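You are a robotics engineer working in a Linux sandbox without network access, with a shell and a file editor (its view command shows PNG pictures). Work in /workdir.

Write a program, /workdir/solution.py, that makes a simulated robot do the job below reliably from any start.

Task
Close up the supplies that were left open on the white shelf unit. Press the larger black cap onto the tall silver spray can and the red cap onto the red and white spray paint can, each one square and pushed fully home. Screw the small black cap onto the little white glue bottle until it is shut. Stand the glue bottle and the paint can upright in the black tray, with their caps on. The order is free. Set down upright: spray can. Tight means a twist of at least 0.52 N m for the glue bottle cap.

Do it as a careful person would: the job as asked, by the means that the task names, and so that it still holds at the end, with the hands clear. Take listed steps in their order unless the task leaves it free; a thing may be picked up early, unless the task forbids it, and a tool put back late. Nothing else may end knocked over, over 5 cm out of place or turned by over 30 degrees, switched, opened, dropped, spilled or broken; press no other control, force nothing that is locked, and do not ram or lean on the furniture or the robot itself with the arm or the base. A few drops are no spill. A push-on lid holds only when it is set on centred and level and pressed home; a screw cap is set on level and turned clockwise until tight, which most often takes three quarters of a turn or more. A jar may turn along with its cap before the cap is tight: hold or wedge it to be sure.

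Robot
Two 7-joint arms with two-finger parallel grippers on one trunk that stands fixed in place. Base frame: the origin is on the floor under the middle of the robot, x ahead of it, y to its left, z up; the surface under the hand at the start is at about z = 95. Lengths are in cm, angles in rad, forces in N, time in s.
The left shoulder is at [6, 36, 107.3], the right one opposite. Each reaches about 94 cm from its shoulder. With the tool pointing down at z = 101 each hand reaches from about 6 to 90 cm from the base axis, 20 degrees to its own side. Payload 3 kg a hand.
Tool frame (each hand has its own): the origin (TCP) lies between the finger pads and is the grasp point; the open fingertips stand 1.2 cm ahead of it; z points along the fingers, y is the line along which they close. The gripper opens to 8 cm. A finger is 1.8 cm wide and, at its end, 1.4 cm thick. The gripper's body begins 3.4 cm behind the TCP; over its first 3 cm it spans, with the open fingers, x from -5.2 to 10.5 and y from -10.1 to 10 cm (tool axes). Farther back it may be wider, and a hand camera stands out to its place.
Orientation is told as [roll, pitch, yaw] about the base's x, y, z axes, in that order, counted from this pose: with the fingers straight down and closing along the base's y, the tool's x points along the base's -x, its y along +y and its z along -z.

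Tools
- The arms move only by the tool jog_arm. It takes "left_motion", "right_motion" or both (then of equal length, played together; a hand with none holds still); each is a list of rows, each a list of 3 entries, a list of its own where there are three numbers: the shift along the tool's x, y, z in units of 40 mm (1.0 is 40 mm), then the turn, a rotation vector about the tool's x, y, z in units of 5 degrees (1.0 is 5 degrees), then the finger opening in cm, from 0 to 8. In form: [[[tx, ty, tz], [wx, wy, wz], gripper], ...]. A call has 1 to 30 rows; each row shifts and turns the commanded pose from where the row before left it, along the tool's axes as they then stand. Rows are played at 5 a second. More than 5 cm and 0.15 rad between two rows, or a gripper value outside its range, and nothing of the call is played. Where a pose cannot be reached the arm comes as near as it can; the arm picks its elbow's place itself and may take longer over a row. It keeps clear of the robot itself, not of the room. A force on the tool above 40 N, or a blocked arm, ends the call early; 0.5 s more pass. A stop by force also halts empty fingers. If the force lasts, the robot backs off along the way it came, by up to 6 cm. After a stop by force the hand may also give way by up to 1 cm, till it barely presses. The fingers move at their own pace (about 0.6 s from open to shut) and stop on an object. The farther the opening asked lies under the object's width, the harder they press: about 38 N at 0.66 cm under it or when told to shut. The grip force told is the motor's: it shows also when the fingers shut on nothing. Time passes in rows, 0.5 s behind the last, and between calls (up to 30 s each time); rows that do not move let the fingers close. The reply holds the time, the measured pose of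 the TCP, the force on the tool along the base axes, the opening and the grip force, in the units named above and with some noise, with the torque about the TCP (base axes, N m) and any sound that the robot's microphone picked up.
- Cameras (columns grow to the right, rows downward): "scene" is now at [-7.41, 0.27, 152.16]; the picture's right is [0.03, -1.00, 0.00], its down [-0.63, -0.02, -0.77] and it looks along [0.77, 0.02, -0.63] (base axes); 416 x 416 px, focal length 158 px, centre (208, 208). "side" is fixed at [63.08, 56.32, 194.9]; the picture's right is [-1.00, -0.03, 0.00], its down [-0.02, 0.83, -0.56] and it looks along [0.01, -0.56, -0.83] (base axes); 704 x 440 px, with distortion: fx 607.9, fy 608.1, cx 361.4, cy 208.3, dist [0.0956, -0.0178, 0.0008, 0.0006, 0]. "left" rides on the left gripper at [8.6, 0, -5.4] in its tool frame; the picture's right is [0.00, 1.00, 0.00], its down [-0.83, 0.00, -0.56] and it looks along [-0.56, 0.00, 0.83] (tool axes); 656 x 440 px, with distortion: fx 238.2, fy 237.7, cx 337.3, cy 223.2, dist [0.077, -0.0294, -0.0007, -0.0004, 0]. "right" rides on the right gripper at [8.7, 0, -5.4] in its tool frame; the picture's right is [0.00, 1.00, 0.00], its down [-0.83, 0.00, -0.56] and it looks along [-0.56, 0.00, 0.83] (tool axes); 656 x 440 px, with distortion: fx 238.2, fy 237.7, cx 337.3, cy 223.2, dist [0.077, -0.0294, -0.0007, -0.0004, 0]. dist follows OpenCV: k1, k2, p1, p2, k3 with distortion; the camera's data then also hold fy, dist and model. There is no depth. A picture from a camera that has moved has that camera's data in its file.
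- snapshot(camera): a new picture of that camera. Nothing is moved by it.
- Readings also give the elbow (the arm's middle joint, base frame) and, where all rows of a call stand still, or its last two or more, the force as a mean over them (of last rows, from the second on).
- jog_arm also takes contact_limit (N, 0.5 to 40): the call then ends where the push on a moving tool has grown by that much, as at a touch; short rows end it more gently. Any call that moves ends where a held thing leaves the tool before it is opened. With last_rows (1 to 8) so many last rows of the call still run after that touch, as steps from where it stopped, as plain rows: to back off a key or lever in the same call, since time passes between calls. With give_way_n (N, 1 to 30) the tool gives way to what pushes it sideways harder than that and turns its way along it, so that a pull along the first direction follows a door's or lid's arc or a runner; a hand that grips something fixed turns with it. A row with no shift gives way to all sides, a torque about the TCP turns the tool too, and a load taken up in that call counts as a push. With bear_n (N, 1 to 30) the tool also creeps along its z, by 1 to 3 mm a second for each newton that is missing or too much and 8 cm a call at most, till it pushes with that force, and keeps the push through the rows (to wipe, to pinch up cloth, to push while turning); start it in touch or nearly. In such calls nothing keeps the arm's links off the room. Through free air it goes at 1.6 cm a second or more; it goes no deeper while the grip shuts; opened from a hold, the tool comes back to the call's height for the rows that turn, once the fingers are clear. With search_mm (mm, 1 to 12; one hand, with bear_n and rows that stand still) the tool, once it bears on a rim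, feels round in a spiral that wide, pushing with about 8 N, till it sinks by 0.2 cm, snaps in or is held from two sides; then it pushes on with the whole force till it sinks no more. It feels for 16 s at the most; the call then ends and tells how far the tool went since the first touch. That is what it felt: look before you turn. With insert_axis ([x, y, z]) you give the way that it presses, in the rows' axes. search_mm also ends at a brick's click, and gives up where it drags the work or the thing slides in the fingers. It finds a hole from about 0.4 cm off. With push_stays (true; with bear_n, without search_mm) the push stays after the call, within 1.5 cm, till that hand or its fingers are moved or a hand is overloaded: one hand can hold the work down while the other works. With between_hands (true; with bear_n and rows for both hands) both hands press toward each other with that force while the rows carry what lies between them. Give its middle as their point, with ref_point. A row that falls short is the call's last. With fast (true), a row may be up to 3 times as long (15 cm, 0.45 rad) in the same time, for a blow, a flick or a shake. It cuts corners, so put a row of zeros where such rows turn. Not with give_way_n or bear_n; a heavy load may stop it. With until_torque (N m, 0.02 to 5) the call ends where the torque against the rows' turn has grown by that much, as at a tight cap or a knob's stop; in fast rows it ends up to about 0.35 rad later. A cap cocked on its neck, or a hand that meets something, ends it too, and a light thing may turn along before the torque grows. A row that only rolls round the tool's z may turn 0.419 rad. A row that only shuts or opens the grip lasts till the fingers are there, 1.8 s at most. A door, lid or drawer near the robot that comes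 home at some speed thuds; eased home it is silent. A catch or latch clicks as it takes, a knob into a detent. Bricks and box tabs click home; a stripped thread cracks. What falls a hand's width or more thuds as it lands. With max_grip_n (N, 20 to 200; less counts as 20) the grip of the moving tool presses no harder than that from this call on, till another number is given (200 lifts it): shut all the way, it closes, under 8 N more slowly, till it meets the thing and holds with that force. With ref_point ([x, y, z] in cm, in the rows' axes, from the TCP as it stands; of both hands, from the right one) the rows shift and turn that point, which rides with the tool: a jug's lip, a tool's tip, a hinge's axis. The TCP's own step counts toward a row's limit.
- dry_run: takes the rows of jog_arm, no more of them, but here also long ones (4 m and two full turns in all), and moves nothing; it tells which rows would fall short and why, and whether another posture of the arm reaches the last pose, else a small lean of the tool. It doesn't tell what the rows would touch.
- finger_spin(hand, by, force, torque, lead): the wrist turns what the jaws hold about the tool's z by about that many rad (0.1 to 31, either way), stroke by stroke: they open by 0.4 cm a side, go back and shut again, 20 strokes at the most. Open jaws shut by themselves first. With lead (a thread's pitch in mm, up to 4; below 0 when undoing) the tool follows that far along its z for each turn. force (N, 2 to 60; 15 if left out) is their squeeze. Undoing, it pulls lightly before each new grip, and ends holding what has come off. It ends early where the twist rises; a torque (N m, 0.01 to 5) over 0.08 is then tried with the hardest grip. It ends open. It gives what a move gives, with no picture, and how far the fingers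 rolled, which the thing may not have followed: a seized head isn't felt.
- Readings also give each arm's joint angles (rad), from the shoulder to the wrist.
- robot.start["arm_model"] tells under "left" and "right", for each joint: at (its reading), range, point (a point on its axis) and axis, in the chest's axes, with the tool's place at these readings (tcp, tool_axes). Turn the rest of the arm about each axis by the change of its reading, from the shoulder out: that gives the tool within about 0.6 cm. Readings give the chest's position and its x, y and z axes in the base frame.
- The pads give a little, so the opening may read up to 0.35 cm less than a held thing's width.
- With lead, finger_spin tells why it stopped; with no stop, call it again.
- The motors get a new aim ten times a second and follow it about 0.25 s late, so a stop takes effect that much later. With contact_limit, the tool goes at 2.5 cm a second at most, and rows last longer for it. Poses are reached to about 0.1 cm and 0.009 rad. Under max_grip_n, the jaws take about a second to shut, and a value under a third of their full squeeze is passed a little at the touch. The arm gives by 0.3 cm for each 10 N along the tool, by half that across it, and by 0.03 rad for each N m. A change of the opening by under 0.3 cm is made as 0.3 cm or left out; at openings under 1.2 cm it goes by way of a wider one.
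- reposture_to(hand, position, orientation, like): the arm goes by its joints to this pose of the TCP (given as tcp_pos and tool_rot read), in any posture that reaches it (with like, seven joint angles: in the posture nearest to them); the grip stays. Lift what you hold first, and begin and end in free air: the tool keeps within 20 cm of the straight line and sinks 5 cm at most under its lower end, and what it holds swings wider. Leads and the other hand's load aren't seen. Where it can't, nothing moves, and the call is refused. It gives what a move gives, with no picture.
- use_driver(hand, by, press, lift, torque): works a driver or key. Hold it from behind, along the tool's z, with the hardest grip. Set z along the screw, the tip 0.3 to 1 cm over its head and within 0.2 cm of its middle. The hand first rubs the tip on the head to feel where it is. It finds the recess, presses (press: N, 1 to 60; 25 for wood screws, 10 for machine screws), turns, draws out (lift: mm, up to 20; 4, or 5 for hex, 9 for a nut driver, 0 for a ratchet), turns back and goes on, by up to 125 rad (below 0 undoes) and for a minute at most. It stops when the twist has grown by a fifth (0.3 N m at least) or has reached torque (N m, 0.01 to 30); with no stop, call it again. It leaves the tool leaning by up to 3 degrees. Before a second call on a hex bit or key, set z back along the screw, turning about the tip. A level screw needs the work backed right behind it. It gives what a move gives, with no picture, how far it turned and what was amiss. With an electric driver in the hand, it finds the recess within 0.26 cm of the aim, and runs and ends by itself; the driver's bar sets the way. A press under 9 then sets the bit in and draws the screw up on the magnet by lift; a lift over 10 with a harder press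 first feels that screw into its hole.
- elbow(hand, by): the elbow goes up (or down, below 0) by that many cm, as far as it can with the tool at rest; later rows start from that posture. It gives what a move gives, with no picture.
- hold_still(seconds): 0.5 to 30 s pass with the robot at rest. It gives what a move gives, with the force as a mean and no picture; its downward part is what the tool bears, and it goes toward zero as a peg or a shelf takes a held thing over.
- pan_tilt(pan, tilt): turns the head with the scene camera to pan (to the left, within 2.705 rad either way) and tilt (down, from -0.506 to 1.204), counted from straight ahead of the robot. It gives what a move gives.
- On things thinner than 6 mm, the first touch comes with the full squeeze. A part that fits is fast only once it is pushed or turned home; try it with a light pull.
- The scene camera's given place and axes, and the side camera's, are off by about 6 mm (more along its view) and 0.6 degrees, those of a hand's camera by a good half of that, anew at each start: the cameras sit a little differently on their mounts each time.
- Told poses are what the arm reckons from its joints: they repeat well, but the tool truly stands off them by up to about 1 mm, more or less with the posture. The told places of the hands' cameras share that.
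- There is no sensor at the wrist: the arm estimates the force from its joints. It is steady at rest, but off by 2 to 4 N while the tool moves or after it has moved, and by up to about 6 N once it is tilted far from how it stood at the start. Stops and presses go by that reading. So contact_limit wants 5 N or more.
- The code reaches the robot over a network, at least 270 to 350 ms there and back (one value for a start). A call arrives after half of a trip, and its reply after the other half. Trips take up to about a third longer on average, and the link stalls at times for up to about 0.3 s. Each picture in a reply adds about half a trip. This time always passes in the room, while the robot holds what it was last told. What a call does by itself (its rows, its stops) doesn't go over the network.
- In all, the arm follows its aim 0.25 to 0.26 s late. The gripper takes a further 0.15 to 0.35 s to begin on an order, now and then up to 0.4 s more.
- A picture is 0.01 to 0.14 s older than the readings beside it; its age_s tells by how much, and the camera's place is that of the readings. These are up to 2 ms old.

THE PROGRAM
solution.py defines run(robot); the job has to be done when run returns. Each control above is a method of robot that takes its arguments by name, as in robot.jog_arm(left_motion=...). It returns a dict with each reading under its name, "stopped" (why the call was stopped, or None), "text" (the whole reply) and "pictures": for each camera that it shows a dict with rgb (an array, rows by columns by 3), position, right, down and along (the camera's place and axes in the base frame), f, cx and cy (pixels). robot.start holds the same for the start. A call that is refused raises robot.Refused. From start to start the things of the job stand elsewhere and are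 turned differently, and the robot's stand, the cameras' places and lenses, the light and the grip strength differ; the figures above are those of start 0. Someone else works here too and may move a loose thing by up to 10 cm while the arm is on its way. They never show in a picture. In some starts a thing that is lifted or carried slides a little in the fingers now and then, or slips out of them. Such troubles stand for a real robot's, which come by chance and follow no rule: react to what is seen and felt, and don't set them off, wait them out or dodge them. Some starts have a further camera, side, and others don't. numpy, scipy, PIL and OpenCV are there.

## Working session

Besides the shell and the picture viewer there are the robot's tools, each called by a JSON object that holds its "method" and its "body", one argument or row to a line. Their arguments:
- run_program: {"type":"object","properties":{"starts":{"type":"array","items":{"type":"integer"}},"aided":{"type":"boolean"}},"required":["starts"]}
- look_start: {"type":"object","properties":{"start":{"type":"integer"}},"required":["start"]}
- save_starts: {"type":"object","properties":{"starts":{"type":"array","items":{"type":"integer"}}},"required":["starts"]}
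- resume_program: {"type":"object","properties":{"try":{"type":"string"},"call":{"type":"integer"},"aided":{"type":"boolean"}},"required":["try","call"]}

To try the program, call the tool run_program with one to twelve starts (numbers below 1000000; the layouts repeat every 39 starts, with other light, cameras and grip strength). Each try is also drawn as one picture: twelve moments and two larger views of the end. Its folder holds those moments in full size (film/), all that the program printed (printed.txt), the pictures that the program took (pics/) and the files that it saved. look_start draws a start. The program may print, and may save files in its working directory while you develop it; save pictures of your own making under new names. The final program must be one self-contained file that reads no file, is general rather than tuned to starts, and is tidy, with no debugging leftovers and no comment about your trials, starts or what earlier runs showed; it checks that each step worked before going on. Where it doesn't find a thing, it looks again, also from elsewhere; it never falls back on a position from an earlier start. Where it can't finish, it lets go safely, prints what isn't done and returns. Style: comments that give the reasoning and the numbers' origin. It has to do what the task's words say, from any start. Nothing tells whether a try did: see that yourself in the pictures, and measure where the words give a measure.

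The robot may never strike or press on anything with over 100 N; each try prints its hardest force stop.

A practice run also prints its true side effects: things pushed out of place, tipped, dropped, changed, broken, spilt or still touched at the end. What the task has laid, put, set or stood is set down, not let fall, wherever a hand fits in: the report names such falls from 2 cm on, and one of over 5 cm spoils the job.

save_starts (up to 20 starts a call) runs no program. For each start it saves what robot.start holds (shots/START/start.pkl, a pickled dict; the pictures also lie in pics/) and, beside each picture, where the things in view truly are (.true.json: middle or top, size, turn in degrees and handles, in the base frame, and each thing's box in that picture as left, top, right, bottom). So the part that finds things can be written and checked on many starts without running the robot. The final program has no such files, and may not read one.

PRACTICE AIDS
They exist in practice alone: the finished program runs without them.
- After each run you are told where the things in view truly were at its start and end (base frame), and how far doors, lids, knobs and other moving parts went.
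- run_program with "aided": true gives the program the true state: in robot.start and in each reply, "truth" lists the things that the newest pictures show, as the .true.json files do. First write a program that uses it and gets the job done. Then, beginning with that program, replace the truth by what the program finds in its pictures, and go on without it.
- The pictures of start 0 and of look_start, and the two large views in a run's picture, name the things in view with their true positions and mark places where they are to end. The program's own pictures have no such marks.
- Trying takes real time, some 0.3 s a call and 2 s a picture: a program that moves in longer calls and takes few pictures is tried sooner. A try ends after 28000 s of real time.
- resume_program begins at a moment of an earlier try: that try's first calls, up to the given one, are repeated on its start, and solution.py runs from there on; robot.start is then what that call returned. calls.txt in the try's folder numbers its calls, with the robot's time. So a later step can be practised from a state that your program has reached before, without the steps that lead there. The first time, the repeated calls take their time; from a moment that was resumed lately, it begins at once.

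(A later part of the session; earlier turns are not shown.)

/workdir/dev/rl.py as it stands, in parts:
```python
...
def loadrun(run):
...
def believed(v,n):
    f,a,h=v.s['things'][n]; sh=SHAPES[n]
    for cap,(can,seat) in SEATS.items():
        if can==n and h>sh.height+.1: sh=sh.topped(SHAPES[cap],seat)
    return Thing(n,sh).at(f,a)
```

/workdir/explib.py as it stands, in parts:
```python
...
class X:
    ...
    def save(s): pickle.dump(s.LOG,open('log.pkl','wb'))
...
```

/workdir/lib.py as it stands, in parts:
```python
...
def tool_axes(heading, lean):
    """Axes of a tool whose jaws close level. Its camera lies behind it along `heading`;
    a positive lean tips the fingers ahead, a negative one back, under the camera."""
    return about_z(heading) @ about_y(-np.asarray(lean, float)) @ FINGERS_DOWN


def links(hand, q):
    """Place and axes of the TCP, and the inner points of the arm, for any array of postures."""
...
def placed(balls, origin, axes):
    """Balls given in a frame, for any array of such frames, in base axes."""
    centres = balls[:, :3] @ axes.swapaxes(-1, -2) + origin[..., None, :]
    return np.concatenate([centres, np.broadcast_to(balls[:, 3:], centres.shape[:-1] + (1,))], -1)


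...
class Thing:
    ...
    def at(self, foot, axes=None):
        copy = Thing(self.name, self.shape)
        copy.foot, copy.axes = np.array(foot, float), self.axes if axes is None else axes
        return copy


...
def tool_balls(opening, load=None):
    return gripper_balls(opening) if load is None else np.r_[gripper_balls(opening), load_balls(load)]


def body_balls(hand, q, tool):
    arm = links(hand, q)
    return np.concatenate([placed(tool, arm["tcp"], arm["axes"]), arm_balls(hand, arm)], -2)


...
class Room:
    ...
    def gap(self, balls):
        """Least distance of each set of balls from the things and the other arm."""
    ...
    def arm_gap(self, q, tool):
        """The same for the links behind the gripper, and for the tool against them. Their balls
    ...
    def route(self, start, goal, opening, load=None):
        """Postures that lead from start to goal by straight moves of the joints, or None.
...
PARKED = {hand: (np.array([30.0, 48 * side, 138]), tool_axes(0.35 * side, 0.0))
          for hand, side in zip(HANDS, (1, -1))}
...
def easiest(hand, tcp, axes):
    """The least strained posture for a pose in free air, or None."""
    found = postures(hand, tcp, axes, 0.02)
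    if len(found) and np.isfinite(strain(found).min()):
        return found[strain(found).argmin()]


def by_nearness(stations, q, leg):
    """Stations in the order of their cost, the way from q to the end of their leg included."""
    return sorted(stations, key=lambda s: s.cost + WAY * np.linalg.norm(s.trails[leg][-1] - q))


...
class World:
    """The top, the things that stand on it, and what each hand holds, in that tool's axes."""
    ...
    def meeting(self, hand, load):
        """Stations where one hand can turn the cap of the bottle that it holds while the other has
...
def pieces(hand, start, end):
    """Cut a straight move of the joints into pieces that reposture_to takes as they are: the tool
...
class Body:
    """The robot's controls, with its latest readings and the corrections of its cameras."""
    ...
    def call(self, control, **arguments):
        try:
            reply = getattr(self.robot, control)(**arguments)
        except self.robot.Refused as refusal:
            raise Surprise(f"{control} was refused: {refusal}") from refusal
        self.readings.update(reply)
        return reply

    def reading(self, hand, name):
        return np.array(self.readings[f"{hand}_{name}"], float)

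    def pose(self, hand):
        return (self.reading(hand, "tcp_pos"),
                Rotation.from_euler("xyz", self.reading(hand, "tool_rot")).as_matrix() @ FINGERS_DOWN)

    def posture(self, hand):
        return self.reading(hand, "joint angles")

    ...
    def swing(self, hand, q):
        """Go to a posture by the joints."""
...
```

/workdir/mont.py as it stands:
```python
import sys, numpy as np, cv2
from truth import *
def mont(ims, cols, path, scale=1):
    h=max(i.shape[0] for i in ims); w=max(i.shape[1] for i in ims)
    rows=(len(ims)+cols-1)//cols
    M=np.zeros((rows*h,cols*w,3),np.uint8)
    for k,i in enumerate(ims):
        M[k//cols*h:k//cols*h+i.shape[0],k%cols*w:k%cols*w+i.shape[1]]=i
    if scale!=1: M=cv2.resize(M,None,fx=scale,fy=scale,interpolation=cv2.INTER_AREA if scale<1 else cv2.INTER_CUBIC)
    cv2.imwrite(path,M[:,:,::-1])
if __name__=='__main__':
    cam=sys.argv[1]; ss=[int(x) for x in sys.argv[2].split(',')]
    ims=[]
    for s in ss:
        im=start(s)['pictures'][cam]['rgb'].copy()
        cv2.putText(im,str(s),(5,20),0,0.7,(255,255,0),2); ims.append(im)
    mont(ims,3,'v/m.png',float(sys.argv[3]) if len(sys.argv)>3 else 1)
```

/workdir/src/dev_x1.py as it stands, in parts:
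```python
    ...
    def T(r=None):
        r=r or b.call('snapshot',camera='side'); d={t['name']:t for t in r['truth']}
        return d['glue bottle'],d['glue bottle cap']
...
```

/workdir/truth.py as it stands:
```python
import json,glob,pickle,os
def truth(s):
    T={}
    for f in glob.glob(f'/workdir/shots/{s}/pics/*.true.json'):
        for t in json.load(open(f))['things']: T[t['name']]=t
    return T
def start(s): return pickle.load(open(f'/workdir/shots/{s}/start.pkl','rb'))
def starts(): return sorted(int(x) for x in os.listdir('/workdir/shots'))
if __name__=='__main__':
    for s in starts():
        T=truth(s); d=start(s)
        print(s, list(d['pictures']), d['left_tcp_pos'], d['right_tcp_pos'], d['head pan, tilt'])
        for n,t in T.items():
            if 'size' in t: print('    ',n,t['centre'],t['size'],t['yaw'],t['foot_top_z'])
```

```bash
cd /workdir && cat runs/015_start8/log.txt | cut -c1-210 | awk 'NR>14' | grep -v "^#.* snap" | head -230
```

```text
#14 rep l t34.5 p[30.05, 47.96, 137.99] F[-1.3, -0.6, -1.0] Tz0.03,0.07 w8.0,0.1
#15 rep r t38.0 p[56.23, -23.39, 134.01] F[1.2, 0.7, 0.5] Tz0.13,-0.07 w8.0,0.0
#17 rep r t43.8 p[57.67, -0.04, 133.98] F[1.2, 0.7, -1.1] Tz0.13,-0.04 w8.0,0.1
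#19 rep r t46.9 p[49.1, -22.64, 133.98] F[1.6, 1.8, -0.1] Tz0.21,0.08 w8.0,0.1
#21 rep r t51.4 p[49.43, -18.49, 135.21] F[1.9, 0.1, 0.6] Tz0.18,0.02 w8.0,0.1
#22 rep r t54.0 p[48.93, -13.36, 135.66] F[0.4, 0.1, 0.0] Tz0.08,-0.01 w8.0,0.1
#23 rep r t56.4 p[47.48, -7.68, 135.26] F[2.1, 1.9, -0.8] Tz0.12,0.01 w8.0,0.0
#24 rep r t58.9 p[45.13, -2.1, 134.0] F[1.4, -0.8, 2.4] Tz0.04,-0.05 w8.0,0.1
#26 rep r t63.7 p[30.01, -47.99, 137.96] F[1.5, -0.4, 0.1] Tz0.1,-0.11 w8.0,0.0
   red cap [35.6, 2.7] m0.78 s11.6 err[-0.2, 0.6, -0.2]mm tilt0.0/0 (old)
   black cap [50.4, 17.5] m0.70 s12.0 err[0.3, -0.1, 0.0]mm tilt0.0/0 (old)
   paint can [46.7, 5.0] m0.51 s11.8 err[-0.2, 0.8, 0.5]mm tilt0.0/0
   tray [83.0, -4.1] m0.82 s10.8 err[0.9, -0.5, 0.0]mm tilt0.0/0
   silver can [73.5, 21.7] m0.73 s10.1 err[1.0, 0.8, 0.5]mm tilt0.0/0
   glue bottle [58.0, -10.0] m0.55 s12.0 err[-0.3, -0.2, 0.6]mm tilt0.0/0
   glue cap [42.6, -10.1] m0.79 s10.9 err[0.4, 0.4, 0.1]mm tilt0.0/0 (old)
== take red cap left lean-0 cost1.2 to[46.7, 5.0, 109.7]
#28 jog l t88.4 p[30.07, 47.97, 137.98] F[-1.3, -1.8, 0.3] Tz-0.12,0.1 w8.0,0.1
#29 rep l t94.0 p[35.27, 8.06, 122.92] F[-0.8, -1.6, 0.4] Tz0.02,0.13 w8.0,0.0
#30 rep l t95.7 p[35.6, 2.61, 106.36] F[-0.5, -1.0, 0.8] Tz0.19,0.09 w8.0,0.0
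   FIT confirm red cap m0.60 s1.00 moved[0.4, -0.5, 0.0] err[0.2, 0.1, -0.2]mm tilt0.0/0
#32 jog l t100.3 p[35.65, 2.64, 98.91] F[-0.1, -0.4, 1.1] Tz0.05,0.12 w8.0,0.1
   FIT take red cap m0.65 s0.95 moved[-1.0, -0.4, 0.0] err[-0.8, -0.3, -0.2]mm tilt0.0/0
#34 jog l t103.9 p[35.66, 2.62, 98.96] F[0.0, -0.5, 2.2] Tz0.04,0.12 w6.02,17.9
#35 jog l t105.8 p[35.62, 2.72, 102.41] F[-1.7, -1.1, -1.6] Tz-0.1,0.12 w6.02,17.9 <red cap in hand [0.11, 0.04, 1.41]t0>
== press_cap left
#36 rep l t108.1 p[33.95, -1.12, 119.48] F[-0.5, -2.3, -1.3] Tz0.0,0.18 w6.02,17.0
#37 rep l t110.3 p[49.44, 7.74, 120.78] F[-0.1, -1.6, -0.7] Tz0.07,0.05 w6.02,17.1
   FIT confirm paint can m0.44 s1.00 moved[1.1, 0.8, 0.0] err[0.8, 1.5, 0.5]mm tilt0.0/0
#39 jog l t113.4 p[46.84, 5.15, 117.88] F[-1.1, -1.5, -0.8] Tz-0.03,0.02 w6.02,17.5
   FIT gauge red cap m0.48 s0.78 moved[3.8, 3.1, -2.4] err[3.3, 2.6, -2.5]mm tilt1.9/0
   FIT gauge red cap m0.35 s0.77 moved[-1.4, 0.4, -0.0] err[-1.2, 0.5, -0.1]mm tilt0.2/0
== lower left
#41 jog l t115.9 p[46.95, 5.03, 114.67] F[-0.3, -1.4, 0.7] Tz0.03,0.02 w6.53,21.1
#42 jog l t117.0 p[46.93, 5.02, 114.66] F[-0.6, -1.4, 0.2] Tz0.03,0.02 w6.53,21.3
#43 jog l t118.7 p[46.92, 5.03, 114.31] F[-0.6, -1.8, 1.2] Tz0.05,0.02 w6.53,20.8
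#44 jog l t120.2 p[46.92, 5.03, 114.05] F[-0.8, -1.6, 0.3] Tz0.07,0.02 w6.53,20.7
#45 jog l t121.8 p[46.94, 5.01, 113.89] F[-0.8, -0.4, 2.2] Tz0.06,0.02 w6.51,20.6
#46 jog l t123.3 p[46.9, 4.96, 113.84] F[-1.0, 0.4, 7.6] Tz0.03,0.02 w6.51,20.4
#47 jog l t124.8 p[46.9, 4.96, 113.8] F[-1.8, 1.3, 11.9] Tz0.02,0.03 w6.51,21.0
#48 jog l t126.6 p[46.88, 4.95, 113.79] F[-2.4, 1.8, 16.1] Tz0.04,0.04 w6.51,21.1
#50 jog l t129.6 p[46.82, 4.97, 113.69] F[-3.1, 1.7, 25.3] Tz0.07,0.07 w6.51,34.6
== let_go left
#51 jog l t131.1 p[46.84, 4.97, 113.7] F[-0.2, -1.1, -0.3] Tz0.04,0.06 w6.51,35.1
#52 jog l t133.0 p[46.85, 4.96, 113.8] F[-1.2, -1.2, -0.4] Tz0.01,0.06 w8.0,0.1
#53 jog l t135.3 p[46.79, 4.98, 121.25] F[-1.2, -1.2, -1.7] Tz-0.02,0.06 w8.0,0.0
   FIT confirm paint can m0.58 s1.00 moved[0.1, -0.9, 0.0] err[0.9, -0.3, 0.5]mm tilt0.0/0
== take black cap left lean30 cost2.4 to[73.5, 21.7, 120.8]
#55 jog l t141.4 p[46.82, 4.92, 121.25] F[-0.6, -1.3, -1.4] Tz-0.01,0.05 w7.2,0.1
#56 rep l t148.4 p[50.52, 12.25, 126.26] F[-1.2, -2.4, -1.6] Tz0.04,0.12 w7.2,0.0
#57 rep l t152.2 p[52.4, 20.9, 104.56] F[-0.4, -1.3, 0.1] Tz0.01,0.13 w7.2,0.1
   FIT confirm black cap m0.76 s1.00 moved[0.8, -0.1, 0.0] err[1.1, -0.2, 0.0]mm tilt0.0/0
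#59 jog l t156.7 p[50.62, 17.76, 98.16] F[0.4, -0.6, 0.6] Tz-0.06,0.1 w7.2,0.1
   FIT take black cap m0.73 s0.85 moved[0.0, 0.0, 0.0] err[1.1, -0.1, 0.0]mm tilt0.0/0
#61 jog l t160.4 p[50.63, 17.79, 98.15] F[0.3, -0.6, 0.8] Tz-0.05,0.09 w4.85,18.8
#62 jog l t162.4 p[50.69, 17.75, 101.64] F[-1.5, -1.5, -1.8] Tz-0.04,0.07 w4.85,18.6 <black cap in hand [0.12, 0.01, 1.01]t0>
== press_cap left
#63 rep l t165.4 p[54.73, 14.83, 109.76] F[-2.4, 0.0, 0.9] Tz0.04,0.13 w3.15,0.0 STOP stopped (left hand): the held thing left the tool; the commanded pose is now the measured one <black cap in hand [11.97, 10.
!! SURPRISE the left arm did not get through: stopped (left hand): the held thing left the tool; the commanded pose is now the measured one
== press_cap left
#64 rep l t168.4 p[59.05, 9.4, 129.13] F[-1.1, 0.1, -0.8] Tz0.08,0.09 w0.0,1.4 <black cap in hand [22.18, 8.77, 24.17]t180>
!! SURPRISE the black cap has left the left hand
== find_missing
== take black cap left lean30 cost5.6 to[73.5, 21.7, 120.8]
#68 jog l t175.9 p[59.09, 9.41, 129.14] F[-2.1, 0.1, -0.8] Tz0.14,0.1 w7.25,0.1
#69 rep l t182.6 p[63.95, 27.8, 112.6] F[0.6, -1.0, -0.5] Tz0.16,0.09 w7.25,0.0
#70 rep l t184.1 p[64.65, 16.95, 104.63] F[-0.7, 0.3, 0.5] Tz-0.01,0.08 w7.25,0.0
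   FIT confirm black cap m0.38 s1.00 moved[-9.1, -3.8, 0.0] err[3.5, 0.7, 0.0]mm tilt0.0/180
#72 jog l t188.5 p[67.28, 17.65, 97.99] F[-0.5, -0.3, 1.4] Tz0.07,0.17 w7.25,0.0
   FIT take black cap m0.06 s1.00 moved[-1.7, -0.5, 0.0] err[1.8, 0.3, 0.0]mm tilt0.0/180
#74 jog l t192.1 p[67.28, 17.68, 98.09] F[-0.3, 0.3, 1.2] Tz0.05,0.17 w5.12,18.8
#75 jog l t193.9 p[67.26, 17.64, 101.59] F[0.6, -1.3, -1.2] Tz0.09,0.17 w5.08,18.0 <black cap in hand [0.5, -0.02, 0.74]t180>
== press_cap left
#76 rep l t196.8 p[63.17, 20.59, 112.91] F[0.7, -0.5, -0.2] Tz0.13,0.18 w5.08,18.2
#77 rep l t198.8 p[66.67, 10.56, 124.54] F[0.2, -0.3, -1.2] Tz0.05,0.1 w5.08,17.5
#78 rep l t200.5 p[72.66, 21.4, 131.86] F[-0.8, -1.2, -0.1] Tz0.1,0.24 w5.08,17.7
   FIT confirm silver can m0.59 s0.76 moved[-1.6, -0.7, 0.0] err[-0.6, 0.2, 0.5]mm tilt0.0/0
#80 jog l t202.9 p[73.01, 21.6, 127.22] F[-0.4, -0.8, 0.3] Tz0.16,0.23 w5.08,17.9
   FIT gauge black cap m0.32 s0.80 moved[12.0, 3.1, -3.1] err[15.1, 4.6, -3.8]mm tilt1.6/180
   FIT gauge black cap m0.25 s0.74 moved[-0.6, 2.7, 0.0] err[3.0, 4.4, -0.7]mm tilt0.2/180
== lower left
#82 jog l t205.5 p[73.09, 21.31, 125.37] F[-0.9, 0.1, 7.5] Tz0.02,0.16 w4.86,18.0 HEARD click <black cap in hand [0.0, -0.11, -0.04]t179>
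#83 jog l t206.7 p[73.12, 21.28, 125.22] F[-1.0, 0.1, 11.3] Tz0.06,0.16 w4.86,18.2
#84 jog l t207.9 p[73.12, 21.26, 125.06] F[-0.1, -0.2, 15.7] Tz0.19,0.17 w4.86,18.7 HEARD click
#85 jog l t209.6 p[73.1, 21.27, 124.96] F[-1.2, 0.6, 20.5] Tz0.15,0.16 w4.86,18.2
#86 jog l t211.1 p[73.13, 21.26, 124.87] F[-1.6, 0.2, 21.5] Tz0.15,0.15 w4.86,18.5
#87 jog l t212.6 p[73.1, 21.23, 124.83] F[-1.6, 0.4, 25.5] Tz0.16,0.16 w4.86,18.9
#88 jog l t214.2 p[73.05, 21.23, 124.8] F[-0.3, 0.4, 28.7] Tz0.16,0.16 w4.88,18.4 <black cap in hand [-0.05, -0.02, -0.2]t178>
#89 jog l t215.7 p[72.95, 21.13, 124.7] F[-1.7, 0.4, 30.7] Tz0.09,0.16 w4.88,18.7 <black cap in hand [-0.21, 0.05, -0.23]t176>
#90 jog l t217.7 p[73.18, 21.18, 123.23] F[-0.8, -0.4, 16.3] Tz0.01,0.17 w4.76,18.5 <silver can [73.4, 21.6, 108.1]->[74.5, 21.9, 108.3]t5> <black cap in hand [-1.19, -0.09, -1.24]t150>
#91 jog l t220.2 p[73.38, 21.27, 127.13] F[0.5, -1.7, -1.0] Tz0.05,0.17 w4.78,19.6 <silver can [74.5, 21.9, 108.3]->[73.4, 21.6, 108.1]t0>
!! SURPRISE the black cap did not snap on
== press_cap left
#92 rep l t221.6 p[72.43, 21.33, 131.9] F[0.4, -0.7, -0.3] Tz0.1,0.16 w4.78,20.2
   FIT confirm silver can m0.59 s0.77 moved[0.5, -0.2, 0.0] err[-0.1, -0.1, 0.5]mm tilt0.0/0
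#94 jog l t224.0 p[73.21, 21.27, 127.21] F[-0.2, -0.7, -0.4] Tz0.19,0.15 w4.78,19.4
   FIT gauge black cap m0.15 s0.73 moved[2.4, 0.7, -2.1] err[0.4, 2.8, -26.9]mm tilt0.1/150
   FIT gauge black cap m0.16 s0.72 moved[2.7, 3.2, 2.0] err[0.6, 5.3, -22.8]mm tilt0.2/150
== lower left
#96 jog l t226.1 p[73.22, 21.28, 124.92] F[0.7, 0.5, 0.4] Tz0.05,0.15 w4.78,19.2
#97 jog l t227.8 p[73.19, 21.23, 124.67] F[0.4, -0.5, 4.0] Tz0.08,0.16 w4.76,19.0
#98 jog l t229.4 p[73.15, 21.24, 124.62] F[0.5, -0.8, 6.1] Tz0.11,0.16 w4.76,17.8
#99 jog l t231.0 p[73.13, 21.19, 124.5] F[-0.5, -1.0, 8.6] Tz0.12,0.16 w4.76,18.5
#100 jog l t232.5 p[73.13, 21.21, 124.38] F[-0.7, -1.3, 9.9] Tz0.15,0.16 w4.76,18.3
#101 jog l t234.1 p[73.09, 21.24, 124.24] F[-0.6, -0.9, 11.9] Tz0.12,0.16 w4.76,18.6
#102 jog l t235.6 p[73.11, 21.19, 124.09] F[-2.1, -0.4, 13.0] Tz0.05,0.15 w4.76,18.2 HEARD click
#103 jog l t237.1 p[73.04, 21.13, 123.94] F[-1.0, -0.3, 14.9] Tz0.04,0.15 w4.76,18.4
#104 jog l t238.6 p[73.08, 21.1, 123.8] F[-1.5, -0.8, 16.6] Tz0.06,0.15 w4.76,18.4
#105 jog l t240.1 p[73.08, 21.13, 123.64] F[-1.6, -0.8, 18.6] Tz0.11,0.15 w4.65,31.2
#106 jog l t241.6 p[73.04, 21.11, 123.49] F[-0.4, 0.1, 18.5] Tz0.09,0.15 w4.65,30.8
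#107 jog l t243.1 p[73.06, 21.1, 123.35] F[-1.2, 0.1, 20.6] Tz0.08,0.15 w4.64,30.9
#108 jog l t246.1 p[73.33, 21.23, 127.88] F[0.0, -0.7, -1.2] Tz0.1,0.16 w4.69,32.4
!! SURPRISE the black cap did not snap on
real 492s cpu 52s
```

```bash
cd /workdir && ls runs/015_start8 runs/015_start8/film | head -40; tail -40 runs/015_start22/log.txt | cut -c1-260
```

```text
runs/015_start8:
calls.txt
film
film.png
log.pkl
log.txt
pics
printed.txt
solution.py

runs/015_start8/film:
00_0s.png
01_19s.png
02_31s.png
03_51s.png
04_64s.png
05_100s.png
06_113s.png
07_135s.png
08_165s.png
09_194s.png
10_218s.png
11_246s.png
#97 jog r t221.9 p[41.52, -8.87, 96.51] F[2.9, -0.1, 0.3] Tz0.1,-0.15 w5.38,0.1
#98 snap right
   FIT take glue cap m0.51 s1.00 moved[-1.3, -0.2, 0.0] err[0.8, -0.5, 0.1]mm tilt0.0/0
#99 jog r t224.9 p[41.52, -8.87, 96.53] F[3.0, -0.1, 0.4] Tz0.12,-0.16 w3.67,28.3
#100 jog r t226.7 p[41.57, -8.9, 99.97] F[1.7, 1.2, 0.2] Tz0.0,-0.13 w3.67,29.2 <glue cap in hand [-0.16, -0.04, 0.67]t0>
== start_thread right
#101 rep r t229.3 p[53.42, -25.29, 113.62] F[0.9, 0.0, 1.3] Tz0.0,-0.13 w3.67,28.8
#102 snap right
   FIT confirm glue bottle m0.65 s1.00 moved[1.6, 0.5, 0.0] err[2.8, -1.3, 0.6]mm tilt0.0/0
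#103 jog r t232.0 p[57.57, -25.35, 108.21] F[2.4, -0.4, 1.2] Tz0.07,-0.11 w3.67,29.4
#104 snap right
   FIT gauge glue cap m0.49 s0.64 moved[0.5, -1.2, 1.0] err[1.9, -0.7, 0.9]mm tilt2.2/0
   FIT gauge glue cap m0.38 s0.67 moved[-0.9, -1.4, -0.0] err[0.7, -0.9, -0.1]mm tilt0.1/0
#105 jog r t234.1 p[57.56, -25.21, 107.53] F[3.3, -1.6, 0.6] Tz0.04,-0.09 w3.67,29.3
#106 jog r t235.5 p[57.59, -25.2, 106.74] F[-0.5, 1.3, 1.9] Tz0.02,-0.09 w3.67,29.1
#107 jog r t237.0 p[57.56, -25.19, 106.25] F[0.6, -0.8, 4.4] Tz-0.08,-0.09 w3.67,28.9
#108 jog r t242.3 p[57.64, -25.17, 106.15] F[1.4, -0.4, 12.4] Tz0.02,0.02 w3.67,28.9 <glue bottle [57.3, -25.2, 100.4]->[57.7, -25.0, 100.4]t0>
#109 jog r t245.0 p[57.64, -25.2, 110.05] F[0.6, -0.4, -2.6] Tz0.0,-0.02 w3.67,28.5 <glue bottle in hand [-0.17, 0.08, 5.85]t0>
#110 snap right
   FIT gauge glue bottle m0.54 s0.87 moved[1.4, 2.3, 2.2] err[0.5, -1.6, 2.7]mm tilt0.6/0
   FIT gauge glue bottle m0.43 s0.87 moved[1.5, 3.5, 0.0] err[0.8, -0.0, 0.6]mm tilt0.5/0
   FIT start_thread glue bottle m0.11 s1.00 moved[-1.0, -5.6, 0.0] err[-1.2, -8.9, -38.4]mm tilt0.0/0
== tighten right
#111 rep r t249.7 p[44.58, -13.97, 115.65] F[1.7, -0.3, 0.1] Tz0.11,-0.19 w3.67,28.9
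#112 jog l t251.6 p[30.02, 48.0, 138.02] F[0.1, -0.5, -0.4] Tz-0.18,0.1 w5.85,0.1
#113 REFUSED reposture_to was refused: it found no way there; nothing moved
!! SURPRISE reposture_to was refused: it found no way there; nothing moved
== tighten right
#114 jog l t256.2 p[30.02, 48.0, 138.02] F[0.1, -0.5, -0.4] Tz-0.18,0.11 w5.85,0.1
#115 REFUSED reposture_to was refused: it found no way there; nothing moved
!! SURPRISE reposture_to was refused: it found no way there; nothing moved
== tighten right
#116 jog l t260.8 p[30.01, 48.0, 138.02] F[0.1, -0.5, -0.3] Tz-0.18,0.11 w5.85,0.0
#117 REFUSED reposture_to was refused: it found no way there; nothing moved
!! SURPRISE reposture_to was refused: it found no way there; nothing moved
== tighten right
#118 jog l t265.4 p[30.01, 48.0, 138.02] F[0.1, -0.5, -0.3] Tz-0.18,0.11 w5.85,0.0
#119 REFUSED reposture_to was refused: it found no way there; nothing moved
!! SURPRISE reposture_to was refused: it found no way there; nothing moved
real 556s cpu 61s
```

View /workdir/runs/015_start8/film.png

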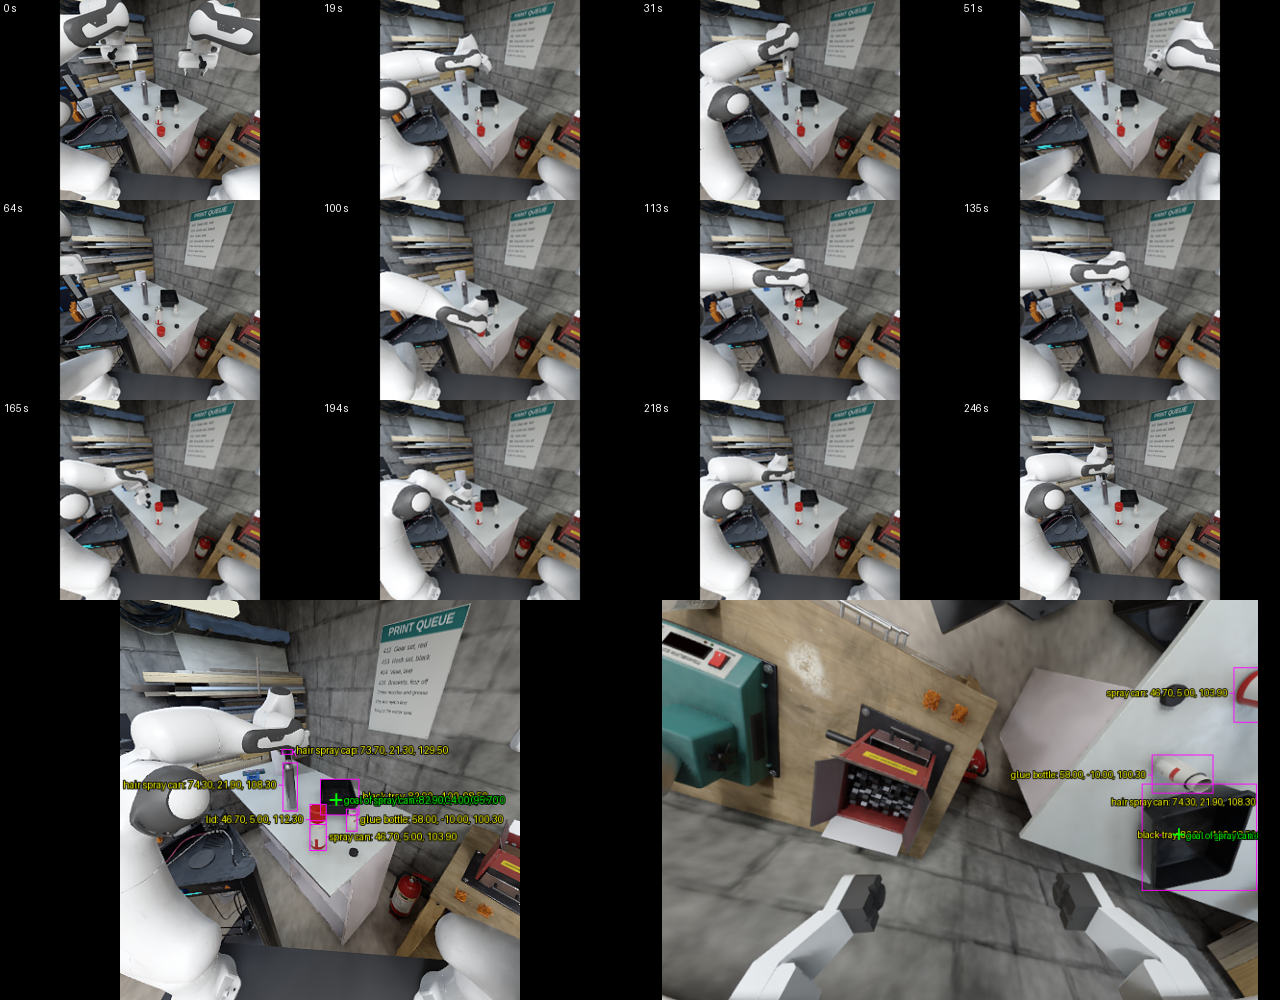

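```bash
cd /workdir && grep "^#6[2-7] " runs/015_start8/log.txt; sed -n 60,68p runs/015_start8/calls.txt | cut -c1-400; cat runs/015_start8/printed.txt; cat dev/rl.py
```

```text
#62 jog l t162.4 p[50.69, 17.75, 101.64] F[-1.5, -1.5, -1.8] Tz-0.04,0.07 w4.85,18.6 <black cap in hand [0.12, 0.01, 1.01]t0>
#63 rep l t165.4 p[54.73, 14.83, 109.76] F[-2.4, 0.0, 0.9] Tz0.04,0.13 w3.15,0.0 STOP stopped (left hand): the held thing left the tool; the commanded pose is now the measured one <black cap in hand [11.97, 10.54, 7.19]t167>
#64 rep l t168.4 p[59.05, 9.4, 129.13] F[-1.1, 0.1, -0.8] Tz0.08,0.09 w0.0,1.4 <black cap in hand [22.18, 8.77, 24.17]t180>
#65 snap left
#66 snap right
#67 snap scene
60 157.1 s snapshot
61 160.4 s jog_arm
62 162.4 s jog_arm
63 165.4 s reposture_to
64 168.4 s reposture_to
65 168.9 s snapshot
66 169.6 s snapshot
67 170.2 s snapshot
68 175.9 s jog_arm
Looking again: the left arm did not get through: stopped (left hand): the held thing left the tool; the commanded pose is now the measured one
Looking again: the black cap has left the left hand
Looking again: the black cap did not snap on
Looking again: the black cap did not snap on
Stopped: the left arm has no free way back
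the glue cap is not on; the glue cap is not tight; the glue bottle is not in the tray; the paint can is not in the tray
import pickle,sys,time,glob
from lib import *
from mont import mont
from data import draw
MAP={'hair spray can':'silver can','hair spray cap':'black cap','spray can':'paint can','lid':'red cap','glue bottle':'glue bottle','glue bottle cap':'glue cap','black tray':'tray'}
def loadrun(run):
    D=pickle.load(open(f'/workdir/runs/{run}/log.pkl','rb')); V={}
    top=Top.__new__(Top); top.middle,top.axes=D['top']
    st=D['start']
    snaps=[dict(n=-k,camera=c,picture=st['pictures'][c],truth=st.get('truth'),q={h:np.array(st[h+'_joint angles']) for h in HANDS},w={h:8 for h in HANDS},mounts=np.zeros((3,6)),things={},where=['start']) for k,c in enumerate(CAMERAS)]+D['snaps']
    for s in snaps:
        B=np.concatenate([body_balls(h,s['q'][h],gripper_balls(s['w'][h])) for h in HANDS])
        v=View(s['camera'],s['picture'],B); v.remount(s['mounts']); v.s=s; v.truth={MAP[t['name']]:t for t in s['truth'] or [] if t['name'] in MAP}; V[s['n']]=v
    return V,top
def true_thing(v,n):
    t=v.truth[n]; h=SHAPES[n].height if n!='silver can' else 26.3
    f=np.array(t['centre'])-h/2*UP
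    if abs(f[2]-95)<.08: f[2]=95
    return Thing(n,SHAPES[n]).at(f,about_z(np.radians(t['yaw'])) if n=='tray' else None)
def believed(v,n):
    f,a,h=v.s['things'][n]; sh=SHAPES[n]
    for cap,(can,seat) in SEATS.items():
        if can==n and h>sh.height+.1: sh=sh.topped(SHAPES[cap],seat)
    return Thing(n,sh).at(f,a)
```

```bash
cd /workdir && cat src/dev_x1.py; cat build.sh; cat > dev/t22.py <<'E'
from rl import *
V,top=loadrun('015_start22')
v=V[110]; w=World(top)
for n in v.s['things']:
    if n!='glue bottle': w.things[n]=believed(v,n)
b=believed(v,'glue bottle'); tcp,ax=v.s['pose']['right']
load=b.at((b.foot-tcp)@ax,ax.T@b.axes); w.load['right']=load
st=by_nearness(w.meeting('right',load),v.s['q']['right'],0)[0]
print(st.foot,st.cost,links('right',st.trails[0][-1])['tcp'])
balls=body_balls('right',st.trails[0][-1],tool_balls(3.67,load))
room=w.room('left',balls=balls)
path=room.route(w.parking['left'],st.helper.trails[0][-1],5.85)
np.set_printoptions(precision=2,suppress=True,linewidth=200)
for a,c in zip(path,path[1:]):
    for q in pieces('left',a,c):
        A=links('left',q); print(q,A['tcp'],A['axes'][:,2],A['elbow'],A['wrist'])
print(path[0])
for q in np.linspace(path[0],path[1],9):
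    A=links('left',q); t=tool_balls(5.85); print(A['tcp'],A['axes'][:,2],A['axes'][:,0],room.gap(placed(t,A['tcp'],A['axes'])),room.arm_gap(q,t))
E
python3 dev/t22.py
```

```text
def run(robot):
    b=Body(robot); h='right'; b.opening[h]=0.0
    def T(r=None):
        r=r or b.call('snapshot',camera='side'); d={t['name']:t for t in r['truth']}
        return d['glue bottle'],d['glue bottle cap']
    def show(tag,r):
        B,C=T(r); print(tag,'z',b.pose(h)[0][2],'F',b.reading(h,'ft_force').tolist(),'d',np.round(np.subtract(C['centre'],B['centre']),1).tolist(),'yaw',B['yaw'],C['yaw'],'t',B['tilt'],C['tilt'],r.get('heard') or '')
    b.call('snapshot',camera=h)
    for k in range(2):
        B,C=T(b.call('snapshot',camera=h)); p,R=b.pose(h)
        d=np.subtract(B['centre'],C['centre']); d[2]=107.35-p[2]
        b.glide(h,p+d,R,exact=True)
    for k in range(4): show('down',b.jog(h,-.15*UP,rest=2))
    for k in range(7):
        show('turn',b.jog(h,turn=.08*UP,rest=2))
    b.jog(h,2*UP,pace=.5); show('lift',b.call('snapshot',camera=h))
#!/bin/bash
# usage: build.sh [dev parts...]  -> solution.py ; lib.py is always the plain program
cd /workdir; cat src/[a-z]_*.py > lib.py; cp lib.py solution.py
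for p in "$@"; do cat src/dev_$p.py >> solution.py; done
[ 44.745166   -14.14213562 104.5       ] 4.286471683343034 [ 44.60643031 -14.04470668 115.65      ]
[ 0.27 -1.28  0.63  2.5  -0.41  0.76  1.01] [ 24.32   6.29 139.38] [ 0.98 -0.   -0.17] [-22.65  38.91 122.71] [  3.12  13.72 138.33]
[-0.04 -1.21  1.1   2.59 -0.34  0.45  1.39] [ 30.62  -3.93 121.38] [ 0.98  0.   -0.17] [-21.95  27.58 121.94] [  9.96   4.73 123.42]
[-0.48 -1.24  1.51  2.33 -0.27  0.34  1.62] [ 36.92 -14.14 109.38] [ 0.98 -0.   -0.17] [-16.64  15.05 118.03] [ 16.61  -5.35 113.4 ]
[-0.45 -0.71 -0.01  1.9  -0.    1.96 -0.11]
[ 30.  48. 138.] [-0. -0. -1.] [-0.94 -0.34 -0.  ] 15.2 2.299999999999997
[ 32.62  44.1  138.28] [ 0.1   0.14 -0.98] [-0.93 -0.34 -0.15] 15.2 2.299999999999997
[ 34.54  39.52 138.79] [ 0.24  0.26 -0.94] [-0.9  -0.3  -0.31] 15.2 2.299999999999997
[ 35.59  34.36 139.43] [ 0.39  0.33 -0.86] [-0.84 -0.24 -0.48] 15.2 2.299999999999997
[ 35.61  28.74 140.06] [ 0.56  0.36 -0.75] [-0.75 -0.17 -0.64] 15.2 2.299999999999997
[ 34.49  22.86 140.53] [ 0.71  0.34 -0.62] [-0.63 -0.1  -0.77] 15.2 2.299999999999997
[ 32.19  16.97 140.68] [ 0.84  0.27 -0.47] [-0.48 -0.04 -0.88] 11.373107992577372 2.299999999999997
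[ 28.75  11.35 140.34] [ 0.94  0.15 -0.32] [-0.32 -0.01 -0.95] 7.981054379309848 2.299999999999997
[ 24.32   6.29 139.38] [ 0.98 -0.   -0.17] [-0.17 -0.   -0.98] 7.012230212037098 2.299999999999997
```

```bash
cd /workdir && cat > src/dev_x2.py <<'E'
def run(robot):
    b=Body(robot)
    b.swing('right',easiest('right',*PARKED['right']))
    for k,(tcp,hd,ln) in enumerate([((55,30,140),200,30),((45,45,140),225,30)]):
        q=easiest('left',np.array(tcp,float),tool_axes(np.radians(hd+180),np.radians(-ln-20)))
        if q is None: print('none'); continue
        for p in pieces('left',b.posture('left'),q): b.swing('left',p)
        b.call('snapshot',camera='left')
    for hd,ln in [(180,30),(200,45)]:
        q=easiest('left',np.array((50,25,135.)),tool_axes(np.radians(hd),np.radians(ln)))
        if q is None: print('none'); continue
        try:
            for p in pieces('left',b.posture('left'),q): b.swing('left',p)
        except Surprise as e: print(e)
        b.call('snapshot',camera='left')
    print(robot.start['arm_model'].keys())
E
./build.sh x2
```

```text
(no output)
```

{"method": "run_program", "body": {
  "starts": [0]
}}

```text
start 0: the program ran to its end; ended at 20 s after 11 calls; force stops 0; side effects: none; picture: runs/016_start0/film.png
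truly, at the start (base frame, cm): hair spray can middle [72.5, 17.5, 108.1], turned 52.0 degrees; spray can middle [74.4, -4.8, 103.9], turned 125.0 degrees; glue bottle middle [55.6, 3.2, 100.3], turned 170.0 degrees; black tray middle [91.4, 3.7, 98.5], turned 45.0 degrees; hair spray button middle [72.5, 17.5, 122.5], slid to -0.0 (shut 0.0, open 0.4)
truly, at the end (base frame, cm): hair spray can middle [72.5, 17.5, 108.1], turned 52.0 degrees; spray can middle [74.4, -4.8, 103.9], turned 125.0 degrees; glue bottle middle [55.6, 3.2, 100.3], turned 170.0 degrees; black tray middle [91.4, 3.7, 98.5], turned 45.0 degrees; hair spray button middle [72.5, 17.5, 122.5], slid to -0.0 (shut 0.0, open 0.4); hair spray cap middle [62.4, 22.8, 97.2], turned -45.0 degrees; lid middle [47.5, 7.9, 97.6], turned -45.0 degrees
truly, parts that move: hair spray button slides from 0 (shut) to 4 (open) mm: -0 at the start, -0 to -0 on the way, -0 at the end
none
dict_keys(['left', 'right'])
```

```bash
cd /workdir && ls runs/016_start0/pics; cat mont.py | head -30; python3 -c "
from PIL import Image
import glob
fs=sorted(glob.glob('runs/016_start0/pics/*left.png'))[-3:]
im=Image.new('RGB',(1312,880))
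for k,f in enumerate(fs): im.paste(Image.open(f),(656*(k%2),440*(k//2)))
im.save('v/m.png'); print(fs)"
```

```text
000_left.json
000_left.png
000_right.json
000_right.png
000_scene.json
000_scene.png
000_side.json
000_side.png
005_left.json
005_left.png
011_left.json
011_left.png
014_left.json
014_left.png
import sys, numpy as np, cv2
from truth import *
def mont(ims, cols, path, scale=1):
    h=max(i.shape[0] for i in ims); w=max(i.shape[1] for i in ims)
    rows=(len(ims)+cols-1)//cols
    M=np.zeros((rows*h,cols*w,3),np.uint8)
    for k,i in enumerate(ims):
        M[k//cols*h:k//cols*h+i.shape[0],k%cols*w:k%cols*w+i.shape[1]]=i
    if scale!=1: M=cv2.resize(M,None,fx=scale,fy=scale,interpolation=cv2.INTER_AREA if scale<1 else cv2.INTER_CUBIC)
    cv2.imwrite(path,M[:,:,::-1])
if __name__=='__main__':
    cam=sys.argv[1]; ss=[int(x) for x in sys.argv[2].split(',')]
    ims=[]
    for s in ss:
        im=start(s)['pictures'][cam]['rgb'].copy()
        cv2.putText(im,str(s),(5,20),0,0.7,(255,255,0),2); ims.append(im)
    mont(ims,3,'v/m.png',float(sys.argv[3]) if len(sys.argv)>3 else 1)
['runs/016_start0/pics/005_left.png', 'runs/016_start0/pics/011_left.png', 'runs/016_start0/pics/014_left.png']
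```

View /workdir/v/m.png

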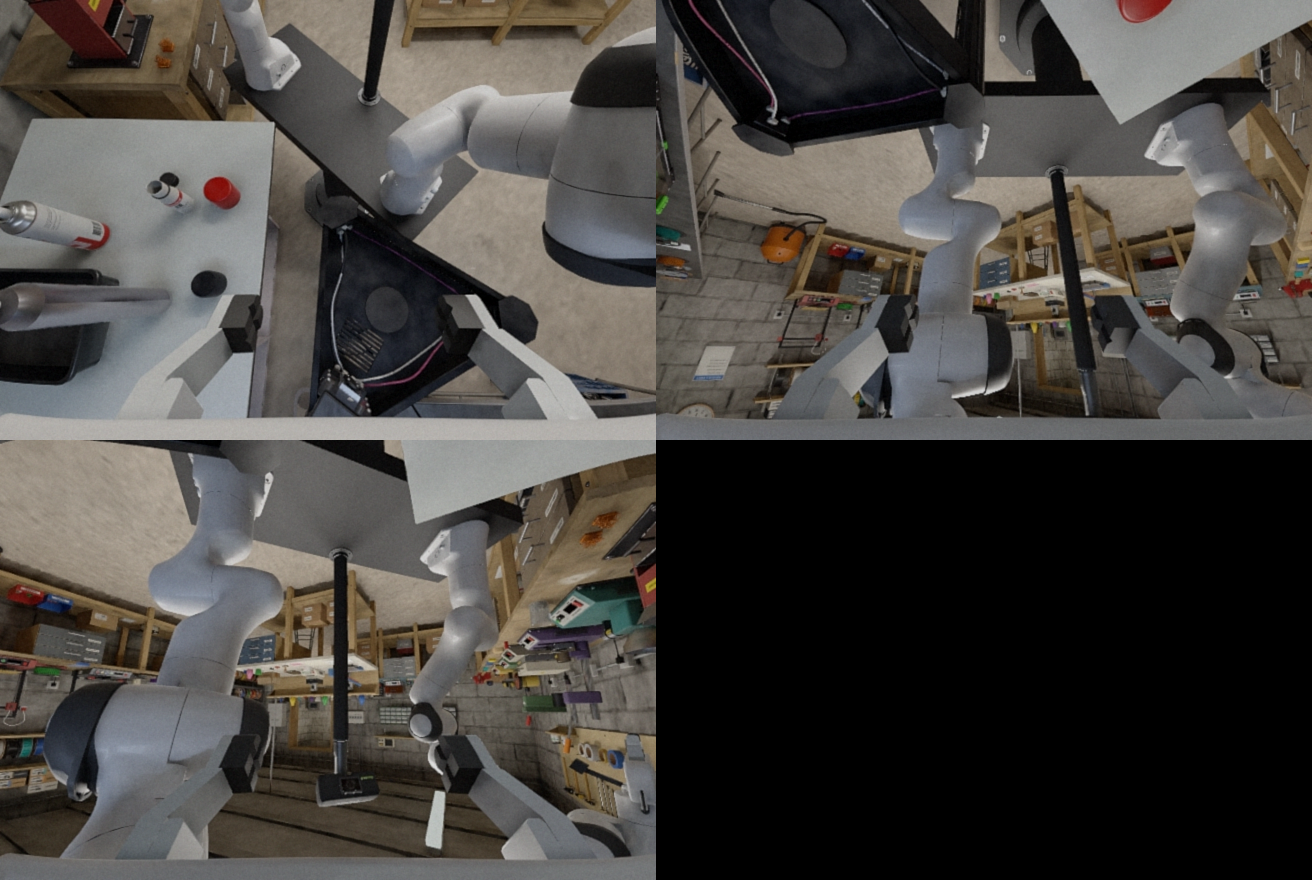

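```bash
cd /workdir && cat > src/dev_x2.py <<'E'
def run(robot):
    b=Body(robot); h='left'
    P=[b.posture(h)]+[np.array(x) for x in ([0.27,-1.28,0.63,2.5,-0.41,0.76,1.01],[-0.04,-1.21,1.1,2.59,-0.34,0.45,1.39],[-0.48,-1.24,1.51,2.33,-0.27,0.34,1.62])]
    for i in range(3):
      for s in (.5,.7,.85,1):
        q=P[i]+s*(P[i+1]-P[i])
        try: b.swing(h,q); print(i,s,'ok',np.round(b.posture(h)-q,2).tolist())
        except Surprise as e: print(i,s,str(e)[24:100])
E
./build.sh x2
```

```text
(no output)
```

{"method": "resume_program", "body": {
  "try": "015_start22",
  "call": 112,
  "aided": true
}}

```text
start 22: the program ran to its end; ended at 270 s after 12 calls; force stops 0; side effects: ledge bottle/cap is still touched; picture: runs/017_start22/film.png
truly, at the start (base frame, cm): hair spray can middle [61.6, 26.1, 108.1], turned 99.0 degrees; spray can middle [45.9, 4.5, 103.9], turned 37.0 degrees; glue bottle middle [57.3, -25.2, 100.3], turned 80.0 degrees; black tray middle [73.2, -4.2, 98.5], turned 99.0 degrees; hair spray button middle [61.6, 26.1, 122.5], slid to -0.0 (shut 0.0, open 0.4); hair spray cap middle [49.1, 18.8, 97.2], turned -45.0 degrees; lid middle [34.2, 4.0, 97.6], turned -45.0 degrees
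truly, at the end (base frame, cm): hair spray can middle [61.6, 26.1, 108.1], turned 99.0 degrees; spray can middle [45.9, 4.5, 103.9], turned 37.0 degrees; glue bottle middle [44.7, -13.9, 109.8], turned 18.0 degrees; black tray middle [73.2, -4.2, 98.5], turned 99.0 degrees; glue bottle cap middle [44.7, -13.9, 114.9], turned 146.0 degrees; lid middle [45.9, 4.5, 112.3], turned -59.0 degrees; hair spray button middle [61.6, 26.1, 122.5], slid to -0.0 (shut 0.0, open 0.4); hair spray cap middle [61.6, 26.1, 123.0], turned -76.0 degrees
truly, parts that move: hair spray button slides from 0 (shut) to 4 (open) mm: -0 at the start, -0 to -0 on the way, -0 at the end
0 0.5  through: it fell short
0 0.7  through: it fell short
0 0.85  through: it fell short
0 1  through: it fell short
1 0.5  through: it fell short
1 0.7  through: it fell short
1 0.85  through: it fell short
1 1 ok [0.01, 0.02, -0.01, -0.0, -0.06, 0.01, 0.04]
2 0.5 ok [-0.0, -0.0, 0.0, -0.0, 0.02, 0.01, -0.01]
2 0.7 ok [-0.0, -0.01, 0.0, -0.0, 0.02, 0.0, -0.01]
2 0.85 : it found no way there; nothing moved
2 1 : it found no way there; nothing moved
```

```bash
cd /workdir && ls runs | tail -4 && tail -14 runs/017_start22/calls.txt | cut -c1-200; ls runs/017_start22 runs/017_start22/film
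```

```text
015_start32
015_start8
016_start0
017_start22
109 245.0 s jog_arm
110 245.3 s snapshot
111 249.7 s reposture_to
112 251.6 s jog_arm
113 255.2 s reposture_to
114 257.1 s reposture_to
115 258.6 s reposture_to
116 260.3 s reposture_to
117 261.9 s reposture_to
118 263.6 s reposture_to
119 264.8 s reposture_to
120 266.4 s reposture_to
121 267.8 s reposture_to
122 269.0 s reposture_to
runs/017_start22:
calls.txt
film
film.png
printed.txt
solution.py

runs/017_start22/film:
00_0s.png
01_16s.png
02_28s.png
03_47s.png
04_85s.png
05_109s.png
06_122s.png
07_146s.png
08_174s.png
09_207s.png
10_234s.png
11_270s.png
```

View /workdir/runs/017_start22/film.png

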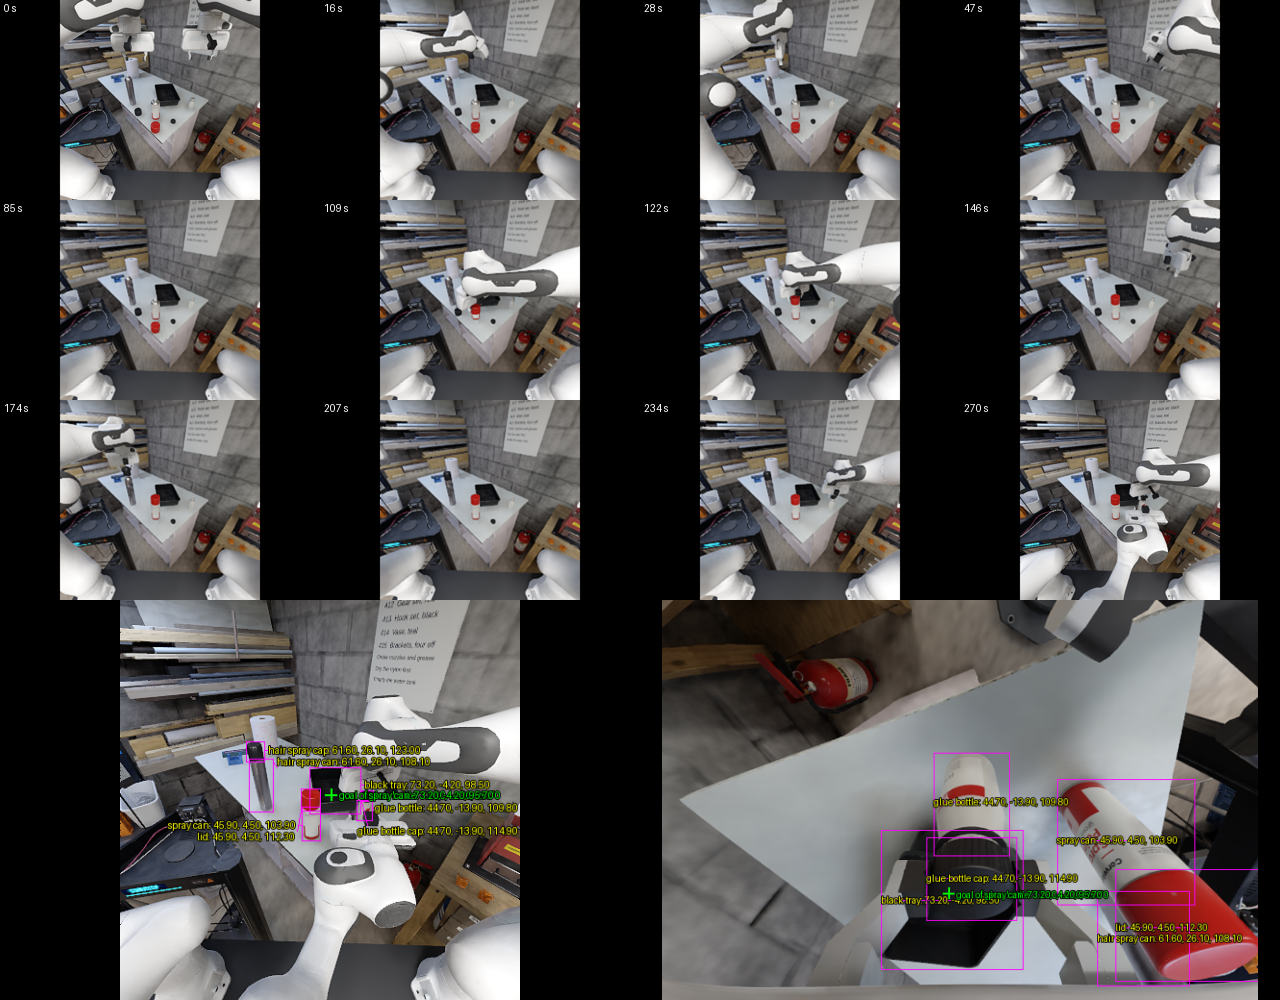

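```bash
cd /workdir && cat > src/dev_x2.py <<'E'
def run(robot):
    b=Body(robot); h='left'
    P=[b.posture(h)]+[np.array(x) for x in ([0.27,-1.28,0.63,2.5,-0.41,0.76,1.01],[-0.04,-1.21,1.1,2.59,-0.34,0.45,1.39],[-0.48,-1.24,1.51,2.33,-0.27,0.34,1.62])]
    for i,s in ((0,.15),(0,.3),(0,.5),(0,1),(1,.7),(1,1)):
        q=P[i]+s*(P[i+1]-P[i])
        try: b.swing(h,q); m='ok'
        except Surprise as e: m=str(e)[-20:]
        print(i,s,m,np.round(b.posture(h)-q,2).tolist(),np.round(b.pose(h)[0]-links(h,q)['tcp'],1).tolist(),np.round(links(h,q)['elbow']).tolist(),np.round(b.reading(h,'elbow')).tolist())
    print(b.readings['text'][:300])
E
./build.sh x2
```

```text
(no output)
```

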